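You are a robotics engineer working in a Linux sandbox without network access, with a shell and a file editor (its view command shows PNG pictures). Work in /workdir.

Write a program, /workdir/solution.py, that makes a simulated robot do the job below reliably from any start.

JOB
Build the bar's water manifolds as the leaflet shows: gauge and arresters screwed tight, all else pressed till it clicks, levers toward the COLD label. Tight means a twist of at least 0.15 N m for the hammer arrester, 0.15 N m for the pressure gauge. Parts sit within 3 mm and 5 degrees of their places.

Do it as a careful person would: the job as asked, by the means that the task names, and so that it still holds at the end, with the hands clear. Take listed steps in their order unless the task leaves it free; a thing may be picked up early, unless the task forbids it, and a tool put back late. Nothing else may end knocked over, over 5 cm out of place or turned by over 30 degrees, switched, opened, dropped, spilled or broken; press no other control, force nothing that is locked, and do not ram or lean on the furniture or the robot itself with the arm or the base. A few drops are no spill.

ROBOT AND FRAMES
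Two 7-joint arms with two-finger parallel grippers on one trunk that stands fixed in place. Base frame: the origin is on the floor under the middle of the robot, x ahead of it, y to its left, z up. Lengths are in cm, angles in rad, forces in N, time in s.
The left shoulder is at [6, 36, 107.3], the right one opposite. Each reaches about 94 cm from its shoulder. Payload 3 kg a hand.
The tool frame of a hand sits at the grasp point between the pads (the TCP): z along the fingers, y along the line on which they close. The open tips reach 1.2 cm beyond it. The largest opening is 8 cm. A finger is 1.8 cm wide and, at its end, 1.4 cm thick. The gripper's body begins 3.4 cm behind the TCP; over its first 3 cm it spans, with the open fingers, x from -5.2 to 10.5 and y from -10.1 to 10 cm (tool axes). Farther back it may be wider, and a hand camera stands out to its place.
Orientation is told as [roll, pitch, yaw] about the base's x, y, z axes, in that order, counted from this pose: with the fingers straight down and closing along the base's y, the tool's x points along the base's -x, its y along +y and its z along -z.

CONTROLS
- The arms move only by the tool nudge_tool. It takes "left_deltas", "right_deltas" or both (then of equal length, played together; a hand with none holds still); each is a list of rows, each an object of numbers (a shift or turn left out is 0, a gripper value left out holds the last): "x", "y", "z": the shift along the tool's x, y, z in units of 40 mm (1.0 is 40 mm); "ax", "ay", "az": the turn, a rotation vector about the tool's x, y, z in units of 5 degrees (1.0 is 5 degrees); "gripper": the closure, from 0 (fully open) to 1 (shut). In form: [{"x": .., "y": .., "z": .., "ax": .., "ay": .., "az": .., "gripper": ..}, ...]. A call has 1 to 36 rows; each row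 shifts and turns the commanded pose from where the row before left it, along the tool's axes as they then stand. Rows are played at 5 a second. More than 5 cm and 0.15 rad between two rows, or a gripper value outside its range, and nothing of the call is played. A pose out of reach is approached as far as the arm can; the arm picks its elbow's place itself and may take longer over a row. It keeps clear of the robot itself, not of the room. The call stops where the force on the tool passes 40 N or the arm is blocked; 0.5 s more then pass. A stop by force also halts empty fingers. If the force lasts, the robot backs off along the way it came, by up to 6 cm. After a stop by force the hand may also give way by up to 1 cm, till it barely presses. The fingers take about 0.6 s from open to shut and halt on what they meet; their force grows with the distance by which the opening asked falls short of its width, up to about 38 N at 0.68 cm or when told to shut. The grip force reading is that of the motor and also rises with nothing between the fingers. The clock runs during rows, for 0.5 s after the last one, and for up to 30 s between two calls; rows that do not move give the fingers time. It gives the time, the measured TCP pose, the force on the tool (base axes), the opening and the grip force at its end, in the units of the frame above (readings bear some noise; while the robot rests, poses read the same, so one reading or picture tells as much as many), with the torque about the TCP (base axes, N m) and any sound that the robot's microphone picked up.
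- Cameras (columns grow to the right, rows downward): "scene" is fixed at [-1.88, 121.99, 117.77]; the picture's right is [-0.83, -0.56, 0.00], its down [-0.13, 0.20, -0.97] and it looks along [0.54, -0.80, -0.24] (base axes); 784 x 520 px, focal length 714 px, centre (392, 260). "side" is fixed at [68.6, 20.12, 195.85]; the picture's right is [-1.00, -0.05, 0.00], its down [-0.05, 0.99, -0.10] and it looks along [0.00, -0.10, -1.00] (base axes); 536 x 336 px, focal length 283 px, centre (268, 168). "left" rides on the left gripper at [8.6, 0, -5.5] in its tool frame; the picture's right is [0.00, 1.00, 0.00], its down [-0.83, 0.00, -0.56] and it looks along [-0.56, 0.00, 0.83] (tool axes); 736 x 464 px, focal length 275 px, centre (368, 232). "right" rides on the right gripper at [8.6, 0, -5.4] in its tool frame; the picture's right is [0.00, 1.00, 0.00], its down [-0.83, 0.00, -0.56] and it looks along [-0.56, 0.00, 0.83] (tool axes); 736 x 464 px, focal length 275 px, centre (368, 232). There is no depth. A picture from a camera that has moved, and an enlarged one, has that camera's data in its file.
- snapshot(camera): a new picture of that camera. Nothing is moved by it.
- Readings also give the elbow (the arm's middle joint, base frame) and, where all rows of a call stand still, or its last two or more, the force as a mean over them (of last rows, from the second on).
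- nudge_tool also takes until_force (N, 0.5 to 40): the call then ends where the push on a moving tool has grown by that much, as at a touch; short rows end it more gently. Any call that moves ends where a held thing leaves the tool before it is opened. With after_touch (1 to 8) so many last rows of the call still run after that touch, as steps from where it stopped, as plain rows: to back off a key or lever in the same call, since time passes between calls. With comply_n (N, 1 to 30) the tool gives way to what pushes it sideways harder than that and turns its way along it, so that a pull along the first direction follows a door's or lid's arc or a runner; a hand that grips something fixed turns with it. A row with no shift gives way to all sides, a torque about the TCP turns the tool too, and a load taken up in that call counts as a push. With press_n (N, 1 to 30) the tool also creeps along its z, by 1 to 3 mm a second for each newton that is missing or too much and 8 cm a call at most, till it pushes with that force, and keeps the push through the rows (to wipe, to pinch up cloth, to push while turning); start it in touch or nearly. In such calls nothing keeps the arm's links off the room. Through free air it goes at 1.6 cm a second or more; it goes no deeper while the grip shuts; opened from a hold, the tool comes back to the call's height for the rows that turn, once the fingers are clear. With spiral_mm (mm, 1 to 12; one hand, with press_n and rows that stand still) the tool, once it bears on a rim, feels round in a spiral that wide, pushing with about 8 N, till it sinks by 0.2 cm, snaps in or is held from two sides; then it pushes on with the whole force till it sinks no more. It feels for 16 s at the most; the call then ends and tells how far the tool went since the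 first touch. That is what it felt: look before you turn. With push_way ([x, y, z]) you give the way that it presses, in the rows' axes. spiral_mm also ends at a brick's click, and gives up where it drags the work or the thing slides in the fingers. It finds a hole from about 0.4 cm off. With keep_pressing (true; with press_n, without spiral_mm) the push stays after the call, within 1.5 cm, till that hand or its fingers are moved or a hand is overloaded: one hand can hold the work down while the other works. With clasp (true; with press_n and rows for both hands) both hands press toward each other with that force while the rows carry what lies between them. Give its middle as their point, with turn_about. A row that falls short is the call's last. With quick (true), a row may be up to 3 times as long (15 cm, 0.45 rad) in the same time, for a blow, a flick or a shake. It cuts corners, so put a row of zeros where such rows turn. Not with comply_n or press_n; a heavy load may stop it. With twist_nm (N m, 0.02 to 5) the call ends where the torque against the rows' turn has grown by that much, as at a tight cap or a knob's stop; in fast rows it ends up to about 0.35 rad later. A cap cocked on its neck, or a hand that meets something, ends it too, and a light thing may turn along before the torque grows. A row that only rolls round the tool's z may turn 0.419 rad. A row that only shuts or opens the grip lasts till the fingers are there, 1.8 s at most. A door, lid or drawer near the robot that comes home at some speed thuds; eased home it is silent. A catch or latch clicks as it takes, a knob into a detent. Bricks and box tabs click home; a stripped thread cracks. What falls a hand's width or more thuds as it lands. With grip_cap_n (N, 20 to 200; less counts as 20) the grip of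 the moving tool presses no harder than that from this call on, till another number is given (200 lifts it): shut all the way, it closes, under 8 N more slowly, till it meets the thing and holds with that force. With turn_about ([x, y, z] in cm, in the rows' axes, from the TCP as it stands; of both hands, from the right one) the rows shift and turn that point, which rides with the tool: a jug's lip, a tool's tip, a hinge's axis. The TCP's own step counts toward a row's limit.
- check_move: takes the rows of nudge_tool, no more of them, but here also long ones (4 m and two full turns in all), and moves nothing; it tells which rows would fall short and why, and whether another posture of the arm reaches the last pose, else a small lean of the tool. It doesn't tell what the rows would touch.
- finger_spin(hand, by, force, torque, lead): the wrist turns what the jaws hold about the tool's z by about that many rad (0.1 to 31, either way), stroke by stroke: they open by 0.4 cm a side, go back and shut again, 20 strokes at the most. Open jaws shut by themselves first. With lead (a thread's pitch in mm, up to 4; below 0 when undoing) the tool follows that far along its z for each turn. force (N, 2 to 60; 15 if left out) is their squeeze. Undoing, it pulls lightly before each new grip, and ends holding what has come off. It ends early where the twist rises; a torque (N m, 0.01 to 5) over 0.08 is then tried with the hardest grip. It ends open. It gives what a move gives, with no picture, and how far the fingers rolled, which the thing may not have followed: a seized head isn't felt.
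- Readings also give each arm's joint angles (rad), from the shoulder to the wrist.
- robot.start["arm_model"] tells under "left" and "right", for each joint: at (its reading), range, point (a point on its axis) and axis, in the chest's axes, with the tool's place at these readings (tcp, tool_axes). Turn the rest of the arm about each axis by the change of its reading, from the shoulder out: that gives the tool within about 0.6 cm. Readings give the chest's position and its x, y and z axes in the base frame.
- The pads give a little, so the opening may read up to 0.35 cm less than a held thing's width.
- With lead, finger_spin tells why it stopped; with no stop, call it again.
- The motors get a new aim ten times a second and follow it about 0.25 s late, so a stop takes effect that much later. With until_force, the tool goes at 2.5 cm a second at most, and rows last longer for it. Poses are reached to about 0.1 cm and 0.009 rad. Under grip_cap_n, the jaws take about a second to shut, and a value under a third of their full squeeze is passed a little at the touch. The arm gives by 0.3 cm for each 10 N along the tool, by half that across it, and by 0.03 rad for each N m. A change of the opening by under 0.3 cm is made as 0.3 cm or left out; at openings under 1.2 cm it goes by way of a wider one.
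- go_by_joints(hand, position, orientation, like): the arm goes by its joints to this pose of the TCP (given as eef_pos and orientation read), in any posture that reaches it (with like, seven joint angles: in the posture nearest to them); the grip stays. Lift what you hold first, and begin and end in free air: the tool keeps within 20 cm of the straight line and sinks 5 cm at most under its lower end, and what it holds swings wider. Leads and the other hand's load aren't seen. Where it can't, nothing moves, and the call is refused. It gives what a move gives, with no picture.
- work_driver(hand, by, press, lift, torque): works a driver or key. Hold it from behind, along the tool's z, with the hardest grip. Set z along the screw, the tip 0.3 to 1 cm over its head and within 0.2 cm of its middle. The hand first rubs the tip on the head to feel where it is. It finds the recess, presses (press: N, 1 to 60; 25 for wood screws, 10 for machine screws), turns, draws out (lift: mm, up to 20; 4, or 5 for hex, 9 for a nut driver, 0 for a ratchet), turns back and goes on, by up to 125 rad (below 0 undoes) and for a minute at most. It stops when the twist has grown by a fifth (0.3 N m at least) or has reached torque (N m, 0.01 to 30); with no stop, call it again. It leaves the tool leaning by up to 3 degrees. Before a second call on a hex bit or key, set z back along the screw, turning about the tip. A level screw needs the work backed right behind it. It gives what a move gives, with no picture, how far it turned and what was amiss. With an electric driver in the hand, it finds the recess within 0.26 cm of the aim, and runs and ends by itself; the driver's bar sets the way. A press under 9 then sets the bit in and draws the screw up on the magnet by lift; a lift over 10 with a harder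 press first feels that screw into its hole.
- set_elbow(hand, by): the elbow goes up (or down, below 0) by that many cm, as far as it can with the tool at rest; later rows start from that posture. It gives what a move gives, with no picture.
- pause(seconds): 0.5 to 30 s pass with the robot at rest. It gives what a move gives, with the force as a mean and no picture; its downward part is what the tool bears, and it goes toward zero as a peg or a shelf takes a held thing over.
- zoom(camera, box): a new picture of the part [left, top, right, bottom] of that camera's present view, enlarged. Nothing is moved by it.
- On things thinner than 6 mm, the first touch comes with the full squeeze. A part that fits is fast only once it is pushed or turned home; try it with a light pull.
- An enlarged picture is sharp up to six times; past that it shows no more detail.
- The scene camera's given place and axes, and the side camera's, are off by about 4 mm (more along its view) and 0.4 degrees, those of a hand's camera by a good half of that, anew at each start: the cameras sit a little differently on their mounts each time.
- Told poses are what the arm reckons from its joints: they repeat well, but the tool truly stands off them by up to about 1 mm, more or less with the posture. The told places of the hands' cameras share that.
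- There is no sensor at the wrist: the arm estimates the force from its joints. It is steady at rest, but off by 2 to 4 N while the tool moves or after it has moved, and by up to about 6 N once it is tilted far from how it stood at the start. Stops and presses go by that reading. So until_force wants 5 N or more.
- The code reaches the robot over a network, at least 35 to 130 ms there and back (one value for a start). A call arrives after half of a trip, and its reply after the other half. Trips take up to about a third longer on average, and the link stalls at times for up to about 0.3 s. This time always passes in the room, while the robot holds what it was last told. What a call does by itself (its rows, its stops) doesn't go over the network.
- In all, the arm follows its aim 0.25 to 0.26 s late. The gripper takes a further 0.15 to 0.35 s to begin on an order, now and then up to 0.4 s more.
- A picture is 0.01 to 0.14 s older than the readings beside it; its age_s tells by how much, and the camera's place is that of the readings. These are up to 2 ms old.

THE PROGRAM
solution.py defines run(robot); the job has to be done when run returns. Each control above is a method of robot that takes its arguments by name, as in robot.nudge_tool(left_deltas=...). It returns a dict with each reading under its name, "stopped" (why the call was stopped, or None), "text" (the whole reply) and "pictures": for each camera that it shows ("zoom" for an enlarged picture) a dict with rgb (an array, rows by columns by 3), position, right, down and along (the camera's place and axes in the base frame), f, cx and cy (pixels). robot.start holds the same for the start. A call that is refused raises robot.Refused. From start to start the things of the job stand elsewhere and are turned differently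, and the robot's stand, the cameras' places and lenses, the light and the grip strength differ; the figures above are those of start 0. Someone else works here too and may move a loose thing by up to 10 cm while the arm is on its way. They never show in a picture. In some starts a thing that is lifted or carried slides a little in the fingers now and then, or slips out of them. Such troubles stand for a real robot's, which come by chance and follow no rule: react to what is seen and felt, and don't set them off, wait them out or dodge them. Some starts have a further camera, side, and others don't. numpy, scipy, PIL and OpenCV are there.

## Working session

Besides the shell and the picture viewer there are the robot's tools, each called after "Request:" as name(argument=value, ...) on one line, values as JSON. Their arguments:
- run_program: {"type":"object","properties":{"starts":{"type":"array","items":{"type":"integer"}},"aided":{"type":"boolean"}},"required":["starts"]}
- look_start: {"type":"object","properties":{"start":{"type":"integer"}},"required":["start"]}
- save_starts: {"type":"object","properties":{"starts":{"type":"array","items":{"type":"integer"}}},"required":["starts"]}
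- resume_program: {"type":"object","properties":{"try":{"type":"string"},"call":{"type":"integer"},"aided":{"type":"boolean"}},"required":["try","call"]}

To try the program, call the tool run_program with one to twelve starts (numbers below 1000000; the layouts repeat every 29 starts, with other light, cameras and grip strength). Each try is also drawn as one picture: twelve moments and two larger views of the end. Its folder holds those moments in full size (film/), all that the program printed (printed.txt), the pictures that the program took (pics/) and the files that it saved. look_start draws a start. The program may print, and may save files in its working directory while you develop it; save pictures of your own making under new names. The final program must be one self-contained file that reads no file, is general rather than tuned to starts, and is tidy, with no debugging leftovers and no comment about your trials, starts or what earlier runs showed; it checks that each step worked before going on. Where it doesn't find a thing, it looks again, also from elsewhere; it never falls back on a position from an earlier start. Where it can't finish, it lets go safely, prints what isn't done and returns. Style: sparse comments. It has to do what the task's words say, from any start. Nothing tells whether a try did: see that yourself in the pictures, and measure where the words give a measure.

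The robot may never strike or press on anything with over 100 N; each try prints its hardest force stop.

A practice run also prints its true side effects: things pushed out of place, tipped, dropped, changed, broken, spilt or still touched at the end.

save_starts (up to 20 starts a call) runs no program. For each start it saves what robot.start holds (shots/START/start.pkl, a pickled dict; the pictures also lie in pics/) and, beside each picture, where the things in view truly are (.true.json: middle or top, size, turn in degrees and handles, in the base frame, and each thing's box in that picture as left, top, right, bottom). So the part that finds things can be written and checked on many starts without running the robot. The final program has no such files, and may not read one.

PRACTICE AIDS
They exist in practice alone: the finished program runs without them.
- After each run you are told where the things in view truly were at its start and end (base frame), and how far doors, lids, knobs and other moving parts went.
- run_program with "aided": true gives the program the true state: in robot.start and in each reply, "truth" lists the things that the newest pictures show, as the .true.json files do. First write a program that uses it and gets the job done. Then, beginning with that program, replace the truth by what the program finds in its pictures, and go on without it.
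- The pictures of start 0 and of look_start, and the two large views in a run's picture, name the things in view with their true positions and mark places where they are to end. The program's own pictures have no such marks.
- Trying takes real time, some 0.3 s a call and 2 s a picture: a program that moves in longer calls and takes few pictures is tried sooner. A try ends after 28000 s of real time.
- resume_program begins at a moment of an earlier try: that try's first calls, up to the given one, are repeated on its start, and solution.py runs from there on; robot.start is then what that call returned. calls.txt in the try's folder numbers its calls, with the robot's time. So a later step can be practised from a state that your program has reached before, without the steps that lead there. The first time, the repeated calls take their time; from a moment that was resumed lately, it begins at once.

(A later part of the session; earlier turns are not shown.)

```bash
cd /workdir; cat src/i_job.py
```

```text
STEPS = ("cold manifold", "hot manifold"), ("arrester", "gauge"), ("cold valve", "hot valve"), ("cold stub", "hot stub")
# How far above its seat each part meets the rim of what takes it, and below what height it has passed the rim.
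ENTRY = {"manifold": (0.7, 0.4), "arrester": (1.3, 0.95), "gauge": (1.3, 0.95), "valve": (2.0, 1.5), "stub": (2.1, 1.2)}
PROBES = [0.09 * i ** 0.5 * np.array([1.3 * np.cos(2.4 * i), np.sin(2.4 * i), 0]) for i in range(1, 16)]
SCREWED, TWIST, PITCH = STEPS[1], 0.3, 1.75


class Job(Rig):
    def __init__(self, robot):
        super().__init__(robot)
        self.open = {kind: list(seats) for kind, seats in SEATS.items()}
        self.shunned, self.reversed, self.flaws = [], set(), []

    def parts(self, kinds=SEATS):
        return [t for t in self.things if t.kind in kinds]

    def holds(self, part, things):
        """The ways to take the part; those that failed before come last."""
        return self.fresh_first(holds(part, self.hands, things, part is not self.board), 3)

    def fresh_first(self, options, penalty):
        def failures(move):
            return sum(hand is move.hand and near(T, move.grasp, 2, 25) for hand, T in self.shunned)

        return sorted((m._replace(cost=m.cost + penalty * failures(m)) for m in options), key=lambda m: m.cost)

    def route(self, part, things, board=None):
        seats = [(board or self.board).T @ seat for seat in self.open[part.kind]]
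        return Route(part, seats, self.hands, things, self.area)

    def present_hold(self, hand):
        return [Move(hand, hand.load, hand.pose, hand.held, Grip(inv(hand.held), hand.girth, 0), None, 0)]

    def headroom(self, hand, T):
        """How far the tool has to be above T for the open hand to be clear of everything."""
        return max(4.5, 1.5 - Ground(self.things).room(apply(T, self.outline(hand, 8)), 1.5))

    def approach(self, move):
        hand, part, before = move.hand, move.part, move.part.T
        height = self.headroom(hand, move.grasp) + 0.5
        self.travel(hand, shifted(move.grasp, Z * height))
        self.observe(hand, part)
        if not near(before, part.T, 1.2, 12):
            raise Trouble(f"the {part.kind} has been moved")
        grasp = part.T @ inv(before) @ move.grasp
        hand.follow([shifted(grasp, Z * (height - 1))] * 4, width=opening(move.grip))
        hand.follow([shifted(grasp, Z * 0.6), grasp], 0.5, until_force=9)
        if hand.pose[2, 3] > grasp[2, 3] + 0.3 or not near(hand.pose, grasp, 0.6, 4):
            raise Trouble(f"the fingers did not get down beside the {part.kind}")

    def take(self, move):
        hand, part = move.hand, move.part
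        self.approach(move)
        hand.grip(0)
        if abs(hand.width - move.grip.width) > 0.45:
            self.lost.add(part)
            raise Trouble(f"the fingers did not close on the {part.kind} as they should")
        self.things.remove(part)
        self.strays.discard(part)
        hand.load, hand.held, hand.girth = part, move.held, hand.width

    def release(self, hand, slack=1.5):
        if hand.width > 0.5:
            hand.grip(min(8, hand.width + slack))
        if hand.load:
            self.unload(hand)
        hand.rise(min(14, self.headroom(hand, hand.pose)))

    def hover(self, hand, goal, height, focus=None):
        """Brings the load above its goal (which rides with the thing in focus) and gives that goal as now seen."""
        for _ in range(4):
            self.travel(hand, shifted(goal @ inv(hand.held), Z * height))
            held, before = hand.held, [t.T for t in self.things]
            base = focus.T if focus else np.eye(4)
            self.observe(hand, focus)
            goal = (focus.T if focus else np.eye(4)) @ inv(base) @ goal
            changed = not near(held, hand.held, 0.6, 6) or not all(near(T, t.T, 1, 5) for T, t in zip(before, self.things))
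            if changed and not moves(self.present_hold(hand), goal, 0, Ground(self.things)):
                raise Trouble(f"the {hand.load.kind} can't go there as things now stand")
            above = shifted(goal @ inv(hand.held), Z * height)
            if near(hand.pose, above, 0.5, 2.5):
                return goal
        raise Trouble(f"the {hand.load.kind} does not come to rest above its place")

    def lower(self, hand, goal, start, force):
        """Lowers the load from start cm above the goal till it bears; gives how far above the goal it stands."""
        T = goal @ inv(hand.held)
        above = shifted(T, Z * max(start, hand.pose[2, 3] - T[2, 3] - 0.5))
        if hand.follow([above] + [shifted(T, Z * start)] * 2, 0.5, until_force=10):
            self.check_load(hand)
            hand.follow([shifted(T, -Z * 0.5)], 0.18, until_force=force)
        self.check_load(hand)
        return self.height(hand, goal)

    def height(self, hand, goal):
        return (hand.pose @ hand.held)[2, 3] - goal[2, 3]

    def set_down(self, hand, goal):
        part = hand.load
        goal = self.hover(hand, goal, 1.5)
        if self.lower(hand, goal, 0.6, 5) > 0.7:
            raise Trouble(f"something is in the way under the {part.kind}")
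        self.release(hand)
        part.T = shifted(goal, (part.T[:3, 3] - goal[:3, 3]) * (1, 1, 0))

    def enter(self, hand, goal):
        """Gets the load past the rim of its seat."""
        rim, inside = ENTRY[hand.load.family]
        for attempt in range(3):
            goal = self.hover(hand, goal, rim + 1.5, self.board)
            askew = -hand.held[2, 2] < np.cos(2.5 * DEG) or np.hypot(*inv(hand.held)[:2, 3]) > 0.55
            if askew and hand.load.kind in SCREWED:
                raise Trouble(f"the {hand.load.kind} sits askew in the fingers")
            touch = self.lower(hand, goal, rim + 0.5, 6)
            if inside < touch < rim + 0.5 and not attempt and hand.load.family != "stub":
                hand.hold_still(3, press_n=9, spiral_mm=4, push_way=(-hand.pose[2, :3]).tolist())
                self.check_load(hand)
            elif inside < touch < rim + 0.5:
                for probe in PROBES:
                    hand.rise(0.5)
                    if self.lower(hand, shifted(goal, hand.pose[:3, :3] @ probe), touch + 0.4, 6) < inside:
                        break
            if self.height(hand, goal) < inside:
                return goal
            hand.rise(2.5)
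        raise Trouble(f"the {hand.load.kind} does not enter its seat")

    def lift(self, hand, height):
        """Lifts the load bit by bit; tells whether it came free. One that holds fast is set back."""
        start = hand.pose
        for _ in range(10):
            if hand.pose[2, 3] < start[2, 3] + height - 0.3:
                hand.rise(0.75)
                self.check_load(hand)
                if hand.force[2] < -14:
                    hand.follow([start])
                    return False
        return True

    def press_on_top(self, hand, goal):
        """Lets go of the load in its seat and presses it with the shut fingertips; without a click, takes it again."""
        grasp, height = goal @ inv(hand.held), np.clip(self.height(hand, goal), 0, 1)
        top = np.r_[grasp[:2, 3], apply(goal, hand.load.cloud)[:, 2].max()]
        on_top = pose(top - 1.2 * grasp[:3, 2], grasp[:3, :3])
        over_grasp = shifted(grasp, Z * (on_top[2, 3] - grasp[2, 3] + 2))
        hand.grip(hand.girth + 1.5)
        hand.follow([over_grasp], 1.0)
        hand.follow([shifted(on_top, Z * 2)], 1.0)
        hand.grip(0)
        for pace in 0.2, 0.35, 0.5:
            if "snap" not in hand.heard:
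                hand.follow([shifted(on_top, -Z * 2.3)], pace)
                hand.follow([shifted(on_top, Z * 2)], 1.0)
        if "snap" not in hand.heard:
            hand.grip(hand.girth + 1.5)
            hand.follow([over_grasp, shifted(grasp, Z * height)], 0.5, until_force=9)
            hand.grip(0)
            self.check_load(hand)

    def press(self, hand, goal):
        """Presses the load home, harder and harder, and tells whether it clicked; one that stays loose is taken off."""
        part = hand.load
        may_be_reversed = part.kind in FLIPS and part not in self.reversed and self.height(hand, goal) < 0.35
        for force in 16, 22, 28:
            if "snap" not in hand.heard:
                hand.hold_still(5, press_n=force, push_way=(-hand.pose[2, :3]).tolist())
                self.check_load(hand)
        for attempt in range(4):
            if "snap" not in hand.heard and (attempt or not may_be_reversed):
                self.press_on_top(hand, goal)
            if "snap" in hand.heard:
                return True
            if self.lift(hand, 3):
                if part.kind not in FLIPS:
                    raise Trouble(f"the {part.kind} did not click")
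                hand.held = hand.held @ FLIPS[part.kind]
                self.reversed.add(part)
                raise Trouble(f"the {part.kind} has to go the other way round")
        return False

    def screw(self, hand, goal):
        """Screws the load down its thread and tells whether it got tight; one that jams early is taken off."""
        part = hand.load
        centred = shifted(hand.pose, ((hand.pose @ hand.held)[:3, 3] - hand.pose[:3, 3]) * (1, 1, 0))
        if gap(hand.pose, centred)[0] > 0.15:
            hand.held = inv(centred) @ hand.pose @ hand.held
            hand.grip(hand.girth + 0.5)
            hand.follow([centred])
        for _ in range(2):
            rolled = 0
            for _ in range(4):
                rolled += hand.spin(31, torque=TWIST, lead=PITCH)
                if hand.stopped:
                    break
            if "twist" in (hand.stopped or "") and rolled > 12:
                return True
            if hand.width > hand.girth - 0.7:
                hand.spin(-min(31, rolled + 3), lead=-PITCH)
                hand.grip(0)
            if self.lift(hand, 3):
                raise Trouble(f"the {part.kind} did not get tight")
        return False

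    def fit(self, hand, goal):
        part, hand.heard = hand.load, ""
        goal = self.enter(hand, goal)
        if not (self.screw if part.kind in SCREWED else self.press)(hand, goal):
            self.flaws.append(f"one {part.kind} is stuck in its seat, but not home")
        self.release(hand)
        self.things.remove(part)
        seats = self.open[part.kind]
        self.board.add(part, seats.pop(np.argmin([gap(self.board.T @ seat, goal)[0] for seat in seats])))

    def deliver(self, move):
        if move.goal[2, 3] > BENCH + 1.5 and any(gap(self.board.T @ s, move.goal)[0] < 1 for s in self.open[move.part.kind]):
            self.fit(move.hand, move.goal)
        else:
            self.set_down(move.hand, move.goal)

    def perform(self, move):
        try:
            self.take(move)
            if not self.lift(move.hand, 1.5):
                self.release(move.hand, move.grip.slack)
                raise Trouble(f"the {move.part.kind} is caught on something")
            self.deliver(move)
        except Trouble:
            self.shunned.append((move.hand, move.grasp))
            raise

    def free_hands(self):
        """Puts down what a hand still holds, and lifts the hands clear."""
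        for hand in self.hands:
            if hand.load is self.board or (not hand.load and hand.width < 7.5):
                self.release(hand)
            for _ in range(3):
                try:
                    if hand.load:
                        part = hand.load.at(hand.pose @ hand.held)
                        for move in self.route(part, self.things).aside(self.present_hold(hand)):
                            self.set_down(hand, move.goal)
                except Trouble as trouble:
                    print(trouble)
            if hand.load:
                self.let_go(hand)

    def let_go(self, hand):
        """Lowers the load as it hangs onto the nearest free bench."""
        part, ground = hand.load, Ground(self.things)
        rest = as_it_hangs(part.at(hand.pose @ hand.held))
        goals, costs = spots(part, [rest], ground, self.area, lambda cells: 0.02 * np.abs(distances(hand, cells) - 55))
        for move in moves(self.present_hold(hand), pose(Z * 1.5) @ goals, costs, ground)[:1]:
            with suppress(Trouble):
                self.travel(hand, move.goal @ inv(hand.held))
        if hand.load:
            hand.follow([shifted(hand.aim, Z * (BENCH - hand.pose[2, 3]))], 0.4, until_force=6)
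        self.release(hand)
        self.lost.add(part)

    def built(self, kind, shift):
        """The board as it will stand, shifted, when the turn of this kind of part has come."""
        board = self.board.at(shifted(self.board.T, shift))
        last = next(i for i, step in enumerate(STEPS) if kind in step)
        for other in sum(STEPS[:last + 1], ()):
            for seat in self.open[other] if other != kind else ():
                board.add(Thing(other), seat)
        return board

    def make_room(self, shift):
        """The next move that takes a part away from where the board will cover it or hem it in."""
        fixed = [self.leaflet, self.rack]
        sweep = [Thing("board", shifted(self.board.T, s * shift)) for s in np.linspace(0, 1, 5)] * bool(shift.any())
        space = clearances(sweep)
        for part in self.parts(sum(STEPS[:3], ())):
            later = [self.built(part.kind, shift)] + sweep
            covered = sweep and space[Ground.index(apply(part.T, part.probes))].min() < 1.2
            if covered or not any(m.cost < 3 for m in holds(part, self.hands, fixed + later)):
                others = self.others(part)
                for move in self.route(part, others + later, later[0]).aside(self.holds(part, others)):
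                    return move

    def slide(self, move):
        """Draws a thing along by a grip, or pushes it with shut fingertips."""
        hand, shift = move.hand, (move.goal - move.part.T)[:3, 3]
        self.shunned.append((hand, move.grasp))
        (self.take if move.grip.width else self.approach)(move)
        hand.follow([shifted(hand.aim, shift)], 0.9, **({} if move.part is self.board else {"until_force": 15}))
        self.release(hand, move.grip.slack)
        if move.part is self.board:
            self.shunned.pop()
            self.board.T = flat(*self.board.T[:2, 3], BENCH, heading(self.board.T[:3, 0]))
            self.observe(hand, self.board)
        else:
            move.part.T = move.goal
            self.lost.add(move.part)

    def drag(self, shift):
        others = self.others(self.board)
        options = [m._replace(cost=m.cost - 0.1 * (m.grasp[:3, 3] - self.board.T[:3, 3]) @ unit(shift))
                   for m in self.holds(self.board, others)]
        for move in moves(sorted(options, key=lambda m: m.cost), shifted(self.board.T, shift), 0, Ground(others))[:1]:
            return self.slide(move)
        raise Trouble("no hand can draw the board nearer")

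    def dislodge(self, part):
        """Slides a part that can't be lifted; tells whether there was a way to."""
        found = self.fresh_first(slides(part, self.hands, self.others(part), self.area), 0.5)
        if found:
            self.slide(found[0])
        return bool(found)

    def retrieve(self, part, step):
        """Deals with a part that has fallen onto other things; tells whether there was a way to."""
        others = self.others(part)
        route, options = self.route(part, others), self.holds(part, others)
        found = (route.best(options) if part.kind in step else []) or route.aside(options)
        if found:
            self.perform(found[0])
        return bool(found) or self.dislodge(part)

    def unblock(self, parts):
        """A move that takes away another part that keeps the hands from one of these."""
        fixed = [t for t in self.things if t not in self.parts()]
        for part in parts:
            for hold in self.holds(part, fixed)[:1]:
                hand = apply(hold.grasp, [(0, 0, 0), (0, 0, -22)])
                space = [Thing("board", flat(x, y, BENCH, a)) for x, y, _ in hand for a in SPINS[:12:3]]
                for other in sorted(self.parts(), key=lambda t: np.linalg.norm(t.middle() - part.middle()))[1:]:
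                    ground, others = Ground([other]), self.others(other)
                    if rate(hold.hand, hold.grasp[None], opening(hold.grip), ground, ground)[0] == np.inf:
                        for move in self.route(other, others + space).aside(self.holds(other, others)):
                            return move

    def choose(self, kinds):
        parts = [p for p in self.parts(kinds) if self.open[p.kind]]
        plans = [(self.route(p, self.others(p)), self.holds(p, self.others(p))) for p in parts]
        found = [m for route, options in plans for m in route.direct(options) if m.cost < 4]
        for route, options in sorted(plans, key=lambda p: p[1][0].cost if p[1] else np.inf):
            if not any(m.cost < 5 for m in found):
                found += route.best(options)
        for route, options in plans:
            found = found or route.roomy(options)[0]
        return min(found, key=lambda m: m.cost) if found else self.unblock(parts)

    def advance(self, step):
        """Does the next thing that the step needs."""
        self.seek()
        if any(self.retrieve(part, step) for part in self.parts() if part in self.strays):
            return
        move, shift = None, np.zeros(3)
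        if step is STEPS[1]:
            shift = berth(self.board, self.rack, self.hands, [self.leaflet, self.rack], self.parts(), self.area)
        if step in STEPS[:2]:
            move = self.make_room(shift)
        if not move and shift.any():
            return self.drag(shift)
        move = move or self.choose(step)
        if move:
            self.perform(move)
        elif not any(self.dislodge(part) for part in self.parts(step)):
            raise Stuck("no way to go on with " + " or ".join(step))

    def build(self):
        self.survey()
        for step in STEPS:
            troubles = 0
            for _ in range(70):
                if not any(self.open[kind] for kind in step):
                    break
                try:
                    self.advance(step)
                except Trouble as trouble:
                    print(trouble)
                    troubles += 7 if isinstance(trouble, Stuck) else 1
                    if troubles > 20:
                        return
                    self.free_hands()
            else:
                return


def run(robot):
    job = Job(robot)
    for stage in job.build, job.free_hands, job.park:
        try:
            stage()
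        except Trouble as trouble:
            print(trouble)
    flaws = job.flaws + [f"{len(seats)} x {kind} not fitted" for kind, seats in job.open.items() if seats]
    print("Not done: " + "; ".join(flaws) if flaws else "Both manifolds are built.")
```

```bash
cd /workdir; cat src/g_plan.py | head -330
```

```text
Grip = namedtuple("Grip", "tool width cost fits skew slack", defaults=(False, 0, 1.5))
Move = namedtuple("Move", "hand part grasp held grip goal cost")
LEANS = (0, 12, 24, 36, 42, 48, 54, 60, 66, 72, 90, 105, 120, 132)
SPINS = np.arange(24) * 15 * DEG
DOWNWARD = pose(R=DOWN)
EXTRA_MOVE = 1.0
# Places along a part's axis where it can be pinched, and its width there.
SHAFTS = {"arrester": ((0.8, 2, 3.3, 4.1, 4.9, 6, 7.2), 2.52), "valve": ((-2.9, 2.9), 2.45),
          "stub": ((0.6, 2, 3.3, 4.6, 6), 1.56)}


def hull_points(solids, pitch):
    points = np.vstack([scan(solids, np.eye(4), pitch, [X, -X, Y, -Y, Z])[0]] + [s.v for s in solids])
    return points[np.unique(np.round(points / pitch * 1.5), axis=0, return_index=True)[1]]


FINGER = hull_points([box((-0.9, 0, -0.7), (0.9, 1.45, 1.2), HIDDEN), box((-1.1, 0.4, -3.4), (1.1, 2.6, -2.4), HIDDEN),
                      box((-1, 0.3, -2.4), (1, 2.0, -1.3), HIDDEN)], 0.7)
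BODY = hull_points([block([(3, 10.2, -11), (2.6, 10.2, -6), (1.9, 10.2, -3.4)], HIDDEN),
                    box((-5.25, -1.6, -8.1), (-3.1, 1.6, -4.4), HIDDEN), box((-2, -11, -16), (2, 11, -11), HIDDEN),
                    lathe([(4.6, -17), (4.6, -11)], HIDDEN, sides=12), box((3, -0.8, -10), (8, 0.8, -7), HIDDEN),
                    block([(0.95, 1.3, -1.35), (0.95, 1.3, 1.35)], HIDDEN, pose((9.35, 0, -6.63)) @ turn(Y * 56 * DEG))],
                   1.3)


def finger_points(openings):
    one = FINGER + np.reshape(openings, (-1, 1, 1)) / 2 * Y
    return np.concatenate([one, one * (1, -1, 1)], 1)


def opening(grip):
    return min(8, grip.width / np.cos(grip.skew) + 2.6 * abs(np.tan(grip.skew)) + grip.slack)


def clear_of(kind, G, width):
    """Whether the hand at G touches the part nowhere but between its pads."""
    points = apply(G, np.vstack([*finger_points([width + 0.25, width + 1.5]), BODY]))
    return not any((points @ s.n.T < s.d + 0.08).all(1).any() for s in SOLIDS[kind])


def grasps(at, spins, leans, height, lying):
    """Tool poses on a round handle along z; lying is how high its axis is when it lies on the bench."""
    for spin, lean, side in product(spins, [a * DEG for a in leans], (1, -1)):
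        if lean or side > 0:
            c, s = np.cos(lean), np.sin(lean)
            ahead = max(1.2 * c + 0.9 * s, 1.0)
            off = max(0, 1.2 * s + 0.9 * abs(c) + 0.22 - lying) * (lean > 20 * DEG)
            yield at @ turn(Z * spin) @ pose((side * off, 0, height(ahead))) @ turn(Y * side * lean) @ DOWNWARD, lean


def pinch(rest, handle, yaw, roll, pitch, width):
    """The tool, open to that width, as low over a handle of a lying part as the bench allows."""
    R = rot(Z * yaw) @ rot(X * roll) @ rot(Y * pitch) @ DOWN
    up, handle = rot(Z * yaw) @ rot(X * roll) @ Z, apply(rest, handle)
    low = apply(pose(handle, R), finger_points([width])[0])[:, 2].min()
    return inv(rest) @ pose(handle + up * (0.2 - low) / up[2], R)


def valve_grips():
    for end in np.eye(4), turn(Y * np.pi):
        for spin in -14 * DEG, 14 * DEG:
            for G, _ in grasps(end, (spin, spin + np.pi), LEANS[2:], lambda ahead: 1.85 + ahead, 1.25):
                if G[1, 2] > 0:
                    yield Grip(G, 2.45, 0.3)
        for spin, back in product(np.arange(-2, 3) * 15 * DEG, (0, 1)):
            for G, lean in grasps(end, [spin + np.pi * (back - 0.5)], LEANS[:4], lambda _: 2.35, 9):
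                yield Grip(G, 2.45, spin ** 2 + lean, not lean and not back and end[2, 2] > 0)
    for rest, side, pitch in product(RESTS["valve"][1:3], (1, -1), range(-50, 51, 10)):
        yield Grip(pinch(rest, (0, 0, 0), side * np.pi / 2, 0, pitch * DEG, 7.6), 6.1, 0.6)


def manifold_grips(kind, middle, clamps):
    for x in OUTLETS:
        cost, close = ((x - middle) / 4) ** 2, abs(x - middle) < 3.5
        for G, lean in grasps(pose(X * x), (np.pi / 2, -np.pi / 2), LEANS, lambda ahead: 4.15 + ahead, 1.8):
            for out, back in (0, 0), (0.4, 0), (0.8, 0), (0.4, 0.5), (0.8, 0.5):
                moved = shifted(G, (0, -back * np.sign(G[1, 2]), out))
                if clear_of(kind, moved, 1.57):
                    yield Grip(moved, 1.57, cost + out + 2 * back, close and lean < 0.5)
                    break
        for G, lean in grasps(pose(X * x), [s for s in SPINS[::2] if abs(np.cos(s)) > 0.1], LEANS[:3], lambda _: 5.4, 9):
            yield Grip(G, 1.57, cost + 0.4, close and lean < 0.5)
    for x, width in [(x, 3.85) for x in clamps] + [(x, 2.84) for x in (-2.75, 2.75) if x not in clamps]:
        at = pose((x, 0, 2.15 if width < 3 else 1.92)) @ ALONG_X @ turn(Z * np.pi / 2)
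        for G, _ in grasps(at, (0, np.pi), range(54, 127, 12), lambda _: 0, 1.8):
            yield Grip(G, width, ((x - middle) / 5) ** 2 + 0.3)


def round_grips(kind, width, lying, top, lower, most):
    for G, lean in grasps(np.eye(4), [0], LEANS, lambda _: top, lying):
        yield Grip(G, width, lean * (lean <= most), lean <= most)
    for height, diameter in lower:
        for G, _ in grasps(np.eye(4), [0], LEANS[5:], lambda _: height, lying):
            if clear_of(kind, G, diameter + 0.3):
                yield Grip(G, diameter, 0.3)


@lru_cache
def far_grips(family):
    """Less sure grips on a lying part: narrow, rolled, or skew, so that the closing fingers swing the part."""
    heights, width = SHAFTS.get(family, ((), 0))
    ways = [(0, 0, 1.5), (0, 0, 0.6), (8, 0, 1.5), (8, 0, 0.6), (15, 0, 1.5)]
    ways += [(0, 20, 1.2), (8, 20, 1.2), (0, 35, 1.2), (0, 45, 1.2), (0, 52, 1.2)] * (family != "valve")
    found, pitches = [], {s * a for a in (0, 10, 20, 30, 36, 40, 44, 48, 54) for s in (1, -1)}
    for z, pitch, (roll, skew, slack), rest in product(heights, pitches, ways, RESTS.get(family, [])[1:3]):
        overhang = (1.8 + width * np.sin(skew * DEG)) / np.cos(skew * DEG) / 2 - 0.3
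        for r, s, yaw in set(product((roll, -roll), (skew, -skew), (0, np.pi))):
            if not skew or overhang < z < 8.2 - overhang:
                grip = Grip(None, width, 2.5 + roll / 6 + skew / 12 - slack, False, s * DEG, slack)
                found.append(grip._replace(tool=pinch(rest, Z * z, yaw, r * DEG, pitch * DEG, opening(grip))))
    return found


def handles(part):
    """Where the fingers can close on the part as it lies: (middle, closing direction, width)."""
    if part.family == "manifold":
        shafts = [(pose((x, 0, 2.15)) @ ALONG_X, 3.0) for x in np.arange(14.4, part.cloud[:, 0].min() + 0.5, -1.8)]
        shafts += [(pose((x, 0, 5.4)), 1.57) for x in OUTLETS]
    else:
        heights, width = SHAFTS.get(part.family, ((2.6,), 4.6))
        shafts = [(pose(Z * z), width) for z in heights]
    for at, width in shafts:
        middle, axis = (part.T @ at)[:3, 3], (part.T @ at)[:3, 2]
        for spin in np.arange(28) * np.pi / 14:
            yield middle, rot(axis * spin) @ unit(np.cross(axis, Z + 1e-6 * X)), width
    for way in (1, -1) if part.family == "valve" else ():
        yield part.T[:3, 3], way * part.T[:3, 2], 6.1


def free_grips(part):
    """Grips for a part that lies anyhow; bite is how far the pads reach past the handle's middle."""
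    back, centre = inv(part.T), part.middle()
    for middle, y, width in handles(part):
        if abs(y[2]) < 0.45:
            x = unit(np.cross(Z, y))
            R, cost = np.c_[x, y, np.cross(x, y)], 3 + 3 * abs(y[2]) + ((middle - centre) ** 2).sum() / 16
            for pitch, bite in product(np.arange(-60, 61, 12) * DEG, (1.0, 0.65, 0.3)):
                lift = 1.2 * np.cos(pitch) + 0.9 * abs(np.sin(pitch)) - bite
                G = back @ pose(middle - lift * R[:, 2], R @ rot(Y * pitch))
                yield from (Grip(G, width, cost + 2.5 - bite - slack, slack=slack) for slack in (1.5, 0.6))


GRIPS = {"cold manifold": list(manifold_grips("cold manifold", 0, (-8.8, 8.8))),
         "hot manifold": list(manifold_grips("hot manifold", 3.3, (-2.75, 8.8))),
         "valve": list(valve_grips()),
         "stub": list(round_grips("hot stub", 1.82, 0.82, 7.6, [(4.2, 1.56), (1.6, 1.56)], 0.25)),
         "arrester": list(round_grips("arrester", 2.52, 1.28, 6.6, [(4.6, 2.52), (2.8, 2.52)], 0)),
         "gauge": list(round_grips("gauge", 4.5, 2.3, 2.9, [(-0.15, 2.4)], 0))}
GRIPS["board"] = [g._replace(tool=SEATS[row + " manifold"][0] @ g.tool) for row in ROWS
                  for g in GRIPS["cold manifold"] if g.fits]


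class Ground:
    """The heights of what stands on the bench, each widened by a choice of margins (cm)."""
    LO, SHAPE, CELL = np.array([10.0, -90.0]), (460, 740), 0.25

    def __init__(self, things):
        top, self.maps = np.full(self.SHAPE, BENCH, np.float32), {}
        for thing in things:
            points = apply(thing.T, thing.cloud)
            np.maximum.at(top.reshape(-1), self.index(points), points[:, 2].astype(np.float32))
        for k in range(1, 35):
            top = cv2.dilate(top, cv2.getStructuringElement(cv2.MORPH_RECT if k % 2 else cv2.MORPH_CROSS, (3, 3)))
            if k * self.CELL in (0.25, 0.75, 1.5, 2.5, 3.5, 6.5, 8.5):
                self.maps[k * self.CELL] = top

    @classmethod
    def index(cls, points):
        cells = ((points[..., :2] - cls.LO) / cls.CELL).astype(np.int32)
        return np.clip(cells[..., 0], 0, cls.SHAPE[0] - 1) * cls.SHAPE[1] + np.clip(cells[..., 1], 0, cls.SHAPE[1] - 1)

    def top(self, points, margin):
        return self.maps[margin].reshape(-1)[self.index(points)]

    def room(self, points, margin):
        return (points[..., 2] - self.top(points, margin)).min(-1)

    def arm_room(self, balls):
        return np.minimum(self.room(balls, 3.5) - 6, self.room(balls, 6.5) - 3)


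def rate(hand, tools, openings, ground, bare):
    """The cost of each tool pose: inf where it is out of reach or meets something (the fingers: something on bare)."""
    cost, openings = np.full(len(tools), np.inf), np.broadcast_to(openings, len(tools))
    within = np.flatnonzero(np.linalg.norm(tools[:, :3, 3] - 20.7 * tools[:, :3, 2] - hand.shoulder, axis=1) < 81)
    for i in np.array_split(within, len(within) // 400 + 1):
        tips = apply_each(tools[i], finger_points(openings[i]))
        fits = bare.room(tips, 0.25) > 0.1
        i, tight = i[fits], bare.room(tips[fits], 0.75) < 0
        body = apply_each(tools[i], BODY)
        fits = ground.room(body, 0.75) > 0.45
        i, tight = i[fits], 0.6 * tight[fits] + 0.4 * np.clip(1.5 - ground.room(body[fits], 1.5), 0, 2)
        strain, _, balls = postures(tools[i], hand.shoulder, hand.side)
        room = ground.arm_room(balls)
        crowded = 0.3 * np.clip(6 - ground.room(balls, 8.5), 0, 3) + 4 * np.maximum(0, 0.6 - room)
        cost[i] = np.where(room > 0, strain + tight + crowded, np.inf)
    return cost + 0.8 * (1 - tools[:, 2, 2] ** 2) + 6 * np.maximum(0, 0.62 + tools[:, 2, 2])


def variants(part):
    """The poses that a part may be taken to have; a lying round part is turned as in its rest first."""
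    T, axis = part.T, part.T[:3, 2]
    if part.family not in ROUND:
        return [T]
    if abs(axis[2]) > 0.8:
        return [T @ turn(Z * spin) for spin in SPINS]
    level = pose(T[:3, 3], np.c_[np.cross(unit(np.cross(Z, axis)), axis), unit(np.cross(Z, axis)), axis])
    return [level, level @ turn(Z * np.pi)]


def layings(part):
    """The ways to lay the part on its side."""
    rests = RESTS[part.family][1:3]
    return [rests[0], rests[0] @ turn(Z * np.pi)] if part.family in ROUND else rests


def grips(part):
    return GRIPS.get(part.kind) or GRIPS[part.family]


def sensible(tools):
    return (tools[..., 2, 2] < -0.3) & (np.abs(tools[..., 2, 1]) < 0.3)


def rated(part, pairs, hands, things):
    """Those of these (pose of the part, grip) that a hand can take, as moves without a goal, cheapest first."""
    bare, ground, found = Ground(things), Ground(things + [part]), []
    options = [Move(None, part, nudged(T @ g.tool, np.r_[0, 0, 0, Z * g.skew]), inv(g.tool), g, None, g.cost)
               for T, g in pairs]
    for hand in hands if options else ():
        costs = rate(hand, np.array([m.grasp for m in options]), [opening(m.grip) for m in options], ground, bare)
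        found += [m._replace(hand=hand, cost=m.cost + c) for m, c in zip(options, costs) if c < np.inf]
    return sorted(found, key=lambda m: m.cost)


def free_holds(part, some, hands, things, count):
    found = rated(part, [(part.T, g) for g in some], hands, things)
    return list(islice((m for m in found if clear_of(part.kind, m.grip.tool, m.grip.width)), count))


def holds(part, hands, things, anyhow=False):
    """The ways to take hold of the part and lift it, cheapest first."""
    def usable(poses, some):
        return rated(part, [(T, g) for T, g in product(poses, some) if sensible(T @ g.tool)], hands, things)

    found = usable(variants(part), grips(part))
    if not any(m.cost < 2.5 for m in found) and abs(part.T[2, 2]) < 0.8:
        found += usable(variants(part)[:1], far_grips(part.family))
    if anyhow and not any(m.cost < 4 for m in found):
        part_as_laid = part.at(variants(part)[0])
        some = [g for g in free_grips(part_as_laid) if g.cost < 7 and sensible(part_as_laid.T @ g.tool)]
        found += [m._replace(part=part) for m in free_holds(part_as_laid, some, hands, things, 150)]
    return sorted(found, key=lambda m: m.cost)


def moves(options, goals, costs, ground):
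    """The best move to each of the goals that has one, cheapest first."""
    goals, costs = np.reshape(goals, (-1, 4, 4)), np.ravel(costs)
    best, tried, worked = [None] * len(goals), set(), []
    for option in options:
        tools, key = goals @ inv(option.held), (option.hand, id(option.grip))
        i = np.flatnonzero(sensible(tools) & (costs < np.inf))
        if len(i) and key not in tried and worked.count(option.hand) < 6:
            tried.add(key)
            total = rate(option.hand, tools[i], option.grip.width + option.grip.slack, ground, ground)
            total += option.cost + costs[i]
            total += 0.15 * np.arccos(np.clip(tools[i, :3, 0] @ option.grasp[:3, 0], -1, 1))
            worked += [option.hand] * int(total.min() < np.inf)
            for k, cost in zip(i, total):
                if cost < (best[k].cost if best[k] else np.inf):
                    best[k] = option._replace(goal=goals[k], cost=cost)
    return sorted(filter(None, best), key=lambda m: m.cost)


def brink(part, area):
    """For each cell: the danger that the part, let fall there, leaves the bench."""
    inward = ndimage.distance_transform_edt(area) - ndimage.distance_transform_edt(~area)
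    rolls = part.family in ("arrester", "stub")
    return np.maximum(0, (18 if rolls else 9) - inward.reshape(-1) * Ground.CELL) ** 2 / 50


def as_it_hangs(part):
    return pose(Z * (part.T[2, 3] - apply(part.T, part.cloud)[:, 2].min()), part.T[:3, :3])


def spots(part, rests, ground, area, merit, count=16):
    """Poses (place by turn) in which the part can rest on free bench inside area, and their costs."""
    free = area & (ground.maps[0.25] < BENCH + 0.1)
    space = (ndimage.distance_transform_edt(free) * Ground.CELL).reshape(-1)
    cells = np.argwhere(free[::8, ::8]) * 8 * Ground.CELL + Ground.LO
    cells = np.c_[cells, np.full(len(cells), BENCH)]
    turned = [turn(Z * yaw) @ rest for rest in rests for yaw in SPINS]
    turned = [shifted(T, -part.at(T).middle() * (1, 1, 0)) for T in turned]
    room = np.array([space[Ground.index(cells[:, None] + apply(T, part.probes[::4]))].min(1) for T in turned]).T
    cost = np.where(room > 1.2, 0.05 * np.maximum(0, 6 - room) ** 2, np.inf)
    cost += (merit(cells) + 0.7 * brink(part, area)[Ground.index(cells)])[:, None]
    rank, chosen = cost.min(1), []
    while len(chosen) < count and rank.min() < np.inf:
        chosen.append(rank.argmin())
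        rank[np.linalg.norm(cells - cells[chosen[-1]], axis=1) < 6] = np.inf
    return np.reshape([[shifted(T, cells[i]) for T in turned] for i in chosen], (-1, len(turned), 4, 4)), cost[chosen]


def distances(hand, points):
    return np.linalg.norm(points[..., :2] - hand.shoulder[:2], axis=-1)


class Route:
    """The ways from the bench to some seats, for one part among things that stay where they are."""

    def __init__(self, part, seats, hands, things, area):
        self.part, self.hands, self.things, self.ground, self.area = part, hands, things, Ground(things), area
        self.seats = np.array([T @ turn(Z * a) for T in seats for a in (SPINS if part.family in ROUND else [0])])
        last = [(rate(hand, self.seats @ g.tool, opening(g), self.ground, self.ground).min() + g.cost, hand, g)
                for hand, g in product(hands, grips(part)) if g.fits]
        self.last = sorted((f for f in last if f[0] < np.inf), key=lambda f: f[0])

    def places(self, options, rests, count):
        def merit(cells):
            reach = [np.min([np.maximum(0, np.abs(distances(h, cells) - 60) - 10) for h in hands], 0)
                     for hands in ({m.hand for m in options} or self.hands, {f[1] for f in self.last[:6]} or self.hands)]
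            come, go = (np.linalg.norm(cells - p, axis=1) for p in (self.part.middle(), self.seats[:, :3, 3].mean(0)))
            return 0.1 * sum(reach) + 0.01 * (come + go) + 0.1 * np.maximum(0, 24 - go)

        return spots(self.part, rests, self.ground, self.area, merit, count if options else 0)

    def onward(self, goals, ways):
        """For each goal, the cost of going on from there by the best of these (cost, hand, grip)."""
        best = np.full(goals.shape[:-2], np.inf)
        for cost, hand, grip in ways:
```

```bash
cd /workdir; cat src/g_plan.py | tail -n +331; cat src/b_arm.py
```

```text
            tools = goals @ grip.tool
            i = sensible(tools)
            best[i] = np.minimum(best[i], cost + rate(hand, tools[i], opening(grip), self.ground, self.ground))
        return best

    def direct(self, options):
        fitting = {(hand, id(grip)) for _, hand, grip in self.last}
        options = [m for m in options if (m.hand, id(m.grip)) in fitting]
        return moves(options, self.seats, np.zeros(len(self.seats)), self.ground)[:1]

    def upright(self, options, count=16):
        """The best move that stands the part where it can be taken to a seat."""
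        goals, costs = self.places(options, RESTS[self.part.family][:1], count)
        onward = self.onward(goals, [f for hand in self.hands for f in [f for f in self.last if f[1] is hand][:5]])
        if self.part.family in ROUND:
            onward = onward.min(1, keepdims=True)
        return moves(options, goals, costs + onward + EXTRA_MOVE, self.ground)[:1]

    def lying(self, options):
        """The best move that lays the part where it can be stood up."""
        goals, costs = self.places(options, layings(self.part), 10)
        raising = [g for g in grips(self.part) if g.cost < 0.7 and -0.7 < g.tool[2, 2] < -0.45]
        if self.part.family in ROUND:
            raising += [g._replace(tool=turn(Z * np.pi) @ g.tool) for g in raising]
        onward = self.onward(goals, [(g.cost, hand, g) for hand, g in product(self.hands, raising)])
        for move in moves(options, goals, costs + onward, self.ground)[:4]:
            for then in self.upright(holds(self.part.at(move.goal), self.hands, self.things), 8):
                return [move._replace(cost=move.cost + then.cost)]
        return []

    def best(self, options):
        """The first move of the cheapest way to a seat."""
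        found = []
        for way, enough in (self.direct, 4), (self.upright, 7), (self.lying, 0):
            found = sorted(found + way(options), key=lambda m: m.cost)
            if found and found[0].cost < enough:
                break
        return found[:1]

    def roomy(self, options):
        """Moves that leave the part, resting in any way, well clear of other things; those with a way on first."""
        space = clearances(self.things)

        def merit(cells):
            reach = np.min([np.abs(distances(hand, cells) - 60) for hand in self.hands], 0)
            return 0.1 * np.maximum(0, reach - 10) + 0.4 * np.maximum(0, 14 - space[Ground.index(cells)])

        rests = RESTS[self.part.family][::3] + layings(self.part)
        found = moves(options, *spots(self.part, rests, self.ground, self.area, merit), self.ground)
        if options and not found:
            rests = [as_it_hangs(self.part.at(options[0].grasp @ options[0].held))]
            return [], moves(options, *spots(self.part, rests, self.ground, self.area, merit), self.ground)
        for move in found[:80:10]:
            for then in self.best(holds(self.part.at(move.goal), self.hands, self.things)):
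                return [move._replace(cost=move.cost + then.cost + EXTRA_MOVE)], found
        return [], found

    def aside(self, options):
        """The best move that leaves the part on free bench."""
        return self.upright(options) or self.lying(options) or sum(self.roomy(options), [])[:1]


def inner_area(points):
    """The convex hull of the points less a margin, as a mask like Ground's."""
    cells = ((points[:, :2] - Ground.LO) / Ground.CELL).astype(np.int32)
    hull = cv2.fillConvexPoly(np.zeros(Ground.SHAPE, np.uint8), cv2.convexHull(cells[:, ::-1].copy()), 1)
    return ndimage.distance_transform_edt(hull) * Ground.CELL > 3


def clearances(things):
    return (ndimage.distance_transform_edt(Ground(things).maps[0.25] < BENCH + 0.1) * Ground.CELL).reshape(-1)


def berth(board, rack, hands, fixed, loose, area):
    """How the board has to be shifted for the rack's hand to reach all outlets, and for any hand all nipples."""
    shifts = np.array([(x, y, 0.0) for x in range(-26, 9, 2) for y in range(-24, 25, 2)])
    outlets, nipples = (apply(board.T, [T[:3, 3] for kind in kinds for T in SEATS[kind]]) + shifts[:, None]
                        for kinds in (("cold stub", "hot stub"), ("arrester", "gauge")))
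    hand = min(hands, key=lambda h: distances(h, rack.T[:3, 3]))
    reach = np.maximum(distances(hand, outlets).max(1), np.min([distances(h, nipples) for h in hands], 0).max(1))
    length = np.linalg.norm(shifts, axis=1)
    if reach[length.argmin()] < 77.5:
        return np.zeros(3)
    plate = apply(board.T, [(x, y, 0) for x in np.linspace(-18, 18, 19) for y in np.linspace(-8.5, 8.5, 7)])
    sweep = Ground.index(plate + shifts[:, None, None] * np.linspace(0, 1, 9)[:, None, None])
    space = clearances(fixed)[sweep].min(2)
    cost = 0.5 * np.maximum(0, reach - 75) + 0.04 * length + 0.3 * np.maximum(0, 5 - space[:, -1])
    cost += sum(0.4 * (clearances([t])[sweep].min((1, 2)) < 2.5) for t in loose)
    core = apply(board.T, list(product((-13, 13), (-4, 4), [0]))) + shifts[:, None]
    safe = area.reshape(-1)[Ground.index(core)].all(1) & (space.min(1) > np.minimum(2.5, space[:, 0] - 0.3))
    return shifts[np.where(safe & (length > 3) | (length == 0), cost, np.inf).argmin()]


def pushes(part, way):
    """Poses of the tool with its shut fingertips just behind the part."""
    points, axis = apply(part.T, part.cloud), part.T[:3, 0 if part.family == "manifold" else 2]
    low = points[points[:, 2] < points[:, 2].min() + 2.6]
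    rear = low[low @ way < (low @ way).min() + 0.3].mean(0)
    for aside, quarter, pitch in product((0, -0.7, 0.7), range(4), np.arange(-2, 3) * 18 * DEG):
        tip = rear - 2.3 * way + aside * np.cross(Z, way)
        yield tool(tip + Z * (1.2 * np.cos(pitch) + 0.9 * abs(np.sin(pitch)) - 0.35), heading(axis) + quarter * np.pi / 2, pitch)


def slides(part, hands, things, area):
    """Moves that draw or push a part that can't be lifted to a freer or nearer place, best first."""
    bare, ground, points = Ground(things), Ground(things + [part]), apply(part.T, part.cloud[::4])
    axis, lengths = part.T[:3, 0 if part.family == "manifold" else 2], np.arange(0, 17, 2)
    pulls, danger, found = free_holds(part, free_grips(part), hands, things, 8), brink(part, area), []
    for way in (rot(Z * (heading(axis) + spin)) @ X for spin in SPINS):
        shifts = lengths[:, None] * way
        cells, middles = Ground.index(points + shifts[:, None]), part.middle() + shifts
        caught = np.mean(bare.maps[0.25].reshape(-1)[cells] > points[:, 2] + 0.3, 1)
        risk = danger[Ground.index(middles)]
        safe = area.reshape(-1)[Ground.index(middles)] | (risk <= risk[0])
        free = np.logical_and.accumulate(safe & (caught < caught[0] + 0.04))
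        plight = np.clip(bare.maps[3.5].reshape(-1)[cells] - points[:, 2].min(), 0, 4).mean(1) + 0.03 * lengths
        plight += 0.2 * np.maximum(0, np.min([distances(hand, middles) for hand in hands], 0) - 74)
        plight += 0.3 * risk
        if not (free & (plight < plight[0] - 0.1)).any():
            continue
        shoves = [Move(hand, part, T, inv(T) @ part.T, Grip(None, 0, 0, slack=0), None, 3)
                  for T in pushes(part, way) for hand in hands]
        for hand in hands:
            ways = [m for m in pulls + shoves if m.hand is hand]
            tools, gaps = np.array([m.grasp for m in ways]), np.array([opening(m.grip) for m in ways])
            strain = np.where(gaps > 0, 0, rate(hand, tools, 0, ground, ground) + 3)
            for shift, gain in zip(shifts[free][1:], (plight[0] - plight)[free][1:]):
                i = np.flatnonzero(strain < np.inf)
                strain[i] = np.maximum(strain[i], rate(hand, pose(shift) @ tools[i], gaps[i], bare, bare))
                found += [ways[k]._replace(goal=shifted(part.T, shift), cost=0.1 * strain[k] - gain)
                          for k in np.argsort(strain)[:3] if strain[k] < np.inf and gain > 0.1]
    return sorted(found, key=lambda m: m.cost)


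def detour(hand, part, start, end, things, area):
    """Up to two corners on the level way along which a dropped part would come to the least harm."""
    cells = np.indices(Ground.SHAPE).reshape(2, -1).T * Ground.CELL + Ground.LO
    hazard = 1 + brink(part, area) + 0.5 * np.maximum(0, np.abs(distances(hand, cells) - 60) - 17)
    hazard += 3 * np.clip(1 - clearances(things) / 5, 0, 1)
    hazard += 3 * (Ground(things).maps[1.5].reshape(-1) > BENCH + 4.5)
    nodes = np.vstack([start, end, np.argwhere(area[::20, ::20]) * 20 * Ground.CELL + Ground.LO])
    legs = nodes[None] - nodes[:, None]
    along = nodes[:, None, None] + legs[:, :, None] * np.linspace(0, 1, 24)[:, None]
    length = np.linalg.norm(legs, axis=-1)
    cost = hazard[Ground.index(along)].mean(-1) * length + 4 * (length > 0)
    return nodes[list(np.unravel_index((cost[0, :, None] + cost + cost[1]).argmin(), cost.shape))]


def spread(T):
    """A tool pose as place, lean (a level rotation vector) and yaw."""
    axis = np.cross(-Z, T[:3, 2])
    lean = axis * np.arccos(np.clip(-T[2, 2], -1, 1)) / (np.linalg.norm(axis) + 1e-9)
    return np.r_[T[:3, 3], lean, heading(-rot(-lean) @ T[:3, 0])]


def path(hand, goal, ground, points, corners=()):
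    """Poses that take the tool (and these points of it) up, across above everything, and down to the goal.

    A load goes more slowly than an empty hand, and no higher than it has to.
    """
    ends = np.array([spread(hand.aim), spread(goal)])
    for end, roll in zip(ends, (hand.joints[6], postures(goal[None], hand.shoulder, hand.side)[1][0, 6])):
        natural = hand.side * roll + heading(end[:3] - hand.shoulder)
        end[6] = natural + wrap(end[6] - natural)
    corners = np.vstack([ends[0, :2], *corners, ends[1, :2]])
    run = np.r_[0, np.cumsum(np.linalg.norm(np.diff(corners, axis=0), axis=1) + 1e-6)]
    pace, slope, lowest = (2.5, 1.5, 1.2) if hand.load else (4, 0, 10 if run[-1] > 5 else 3)
    change = ends[1] - ends[0]
    count = int(max(np.hypot(run[-1], change[2]) / pace, np.linalg.norm(change[3:]) / 0.125)) + 2
    line = np.linspace(*ends, count)
    line[:, :2] = np.transpose([np.interp(np.linspace(0, run[-1], count), run, c) for c in corners.T])
    line = np.array([pose(v[:3], rot(v[3:6]) @ rot(Z * v[6]) @ DOWN) for v in line])
    ramp = slope * np.maximum(0, np.abs(np.arange(count) - np.arange(count)[:, None]) - 1)
    for _ in range(12):
        cost, _, balls = postures(line, hand.shoulder, hand.side)
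        body = apply_each(line, points)
        top = ground.top(body, 2.5)
        room = (body[..., 2] - np.maximum(top + 2 * (top > BENCH), BENCH + lowest)).min(1)
        room = np.minimum(room, np.where(cost < np.inf, ground.arm_room(balls) - 1.5, 0))
        if room.min() > -0.05 and cost.max() < np.inf:
            break
        line[:, 2, 3] = np.maximum(line[:, 2, 3], (np.where(room < 0, line[:, 2, 3] - room, 0) - ramp).max(1))
        out = (line[:, :3, 3] - hand.shoulder) * (1, 1, 0)
        out = unit(out) * np.sign(np.linalg.norm(out, axis=1) - 58)[:, None]
        line[:, :3, 3] -= out * ndimage.maximum_filter1d((cost == np.inf) * (room.min() > -0.05), 3)[:, None]
    rises, sinks = (abs(a[2, 3] - b[2, 3]) > 0.5 for a, b in ((hand.aim, line[0]), (goal, line[-1])))
    return [line[0]] * 2 * int(rises) + list(line[1:]) + [line[-1], goal] * int(sinks) + [goal]
LIMITS = np.array([[-2.862, 2.862], [-1.728, 1.728], [-2.862, 2.862], [0.105, 3.037], [-2.862, 2.862],
                   [-0.576, 3.124], [-3.648, 2.077]])
UPPER, FORE, HAND = np.array([8.25, 0, 31.6]), np.array([-8.25, 0, 38.4]), np.array([-8.8, 0, 20.7])
ROLLS = np.arange(LIMITS[6, 0] + 0.15, LIMITS[6, 1] - 0.15, 0.05)


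def dot(a, b):
    return (a * b).sum(-1)


def postures(tools, shoulder, side):
    """The best posture for each tool pose: its cost (inf if out of reach), joints, and ball centres along the arm."""
    mirror = np.array([1, -side, 1.0])
    R = tools[:, :3, :3] * mirror * mirror[:, None]
    c, s = np.cos(ROLLS)[:, None], np.sin(ROLLS)[:, None]
    x, y, z3 = R[:, None, :, 0], R[:, None, :, 1], R[:, None, :, 2]
    x3, y3 = c * x - s * y, s * x + c * y
    wrist = ((tools[:, :3, 3] - shoulder) * mirror)[:, None] - HAND[0] * x3 - HAND[2] * z3
    d = np.linalg.norm(wrist, axis=-1)
    a, b = np.linalg.norm(UPPER), np.linalg.norm(FORE)
    bend = np.arccos(np.clip((d * d - a * a - b * b) / (2 * a * b), -1, 1))
    q4 = bend + np.arctan2(UPPER[0], UPPER[2]) - np.arctan2(FORE[0], FORE[2])
    along = (FORE[2] + UPPER[0] * np.sin(q4) + UPPER[2] * np.cos(q4)) / d
    u = wrist / d[..., None]
    ux, uz = dot(u, x3), dot(u, z3)
    ratio = along / np.hypot(ux, uz)
    q6 = wrap(np.arctan2(-ux, uz) - np.arccos(np.clip(ratio, -1, 1)))
    z2 = np.cos(q6)[..., None] * z3 - np.sin(q6)[..., None] * x3
    y2 = unit(np.cross(u, z2) + 1e-9)
    x2 = np.cross(y2, z2)
    q5 = np.arctan2(-dot(y3, x2), dot(y3, y2))
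    c, s = np.cos(q4)[..., None], np.sin(q4)[..., None]
    x1, z1 = c * x2 + s * z2, c * z2 - s * x2
    flip = np.where(z1[..., 0] - x1[..., 2] < 0, -1, 1)
    q1, q2 = np.arctan2(flip * z1[..., 1], flip * z1[..., 0]), flip * np.arccos(np.clip(z1[..., 2], -1, 1))
    q3 = np.arctan2(flip * y2[..., 2], -flip * x1[..., 2])
    q = np.stack([q1, q2, q3, q4, q5, q6, ROLLS + 0 * q1], -1)
    room = np.minimum(q - LIMITS[:, 0], LIMITS[:, 1] - q)
    cost = (np.maximum(0, 0.45 - room) ** 2).sum(-1) * 12 + 2.5 * y2[..., 2] ** 2 + 0.3 * q5 ** 2
    cost = cost + 0.25 * np.maximum(0, d - 67.5) ** 2
    cost[(room.min(-1) < 0.08) | (d > 71.3) | (np.abs(ratio) > 1) | (x2[..., 2] > 0.3)] = np.inf
    i = np.arange(len(tools)), cost.argmin(1)
    wrist, z2, y3, x3, z3 = wrist[i], z2[i], y3[i], x3[i], z3[:, 0]
    balls = [wrist + k * y3 for k in (-7, 0, 7)] + [wrist - 12 * z2 + k * y3 for k in (-5, 5)]
    balls += [wrist - k * z2 for k in (22, 30, 38)] + [wrist + HAND[0] * x3 + k * z3 for k in (-3, 3)]
    return cost[i], q[i], np.stack(balls, 1) * mirror + shoulder
```

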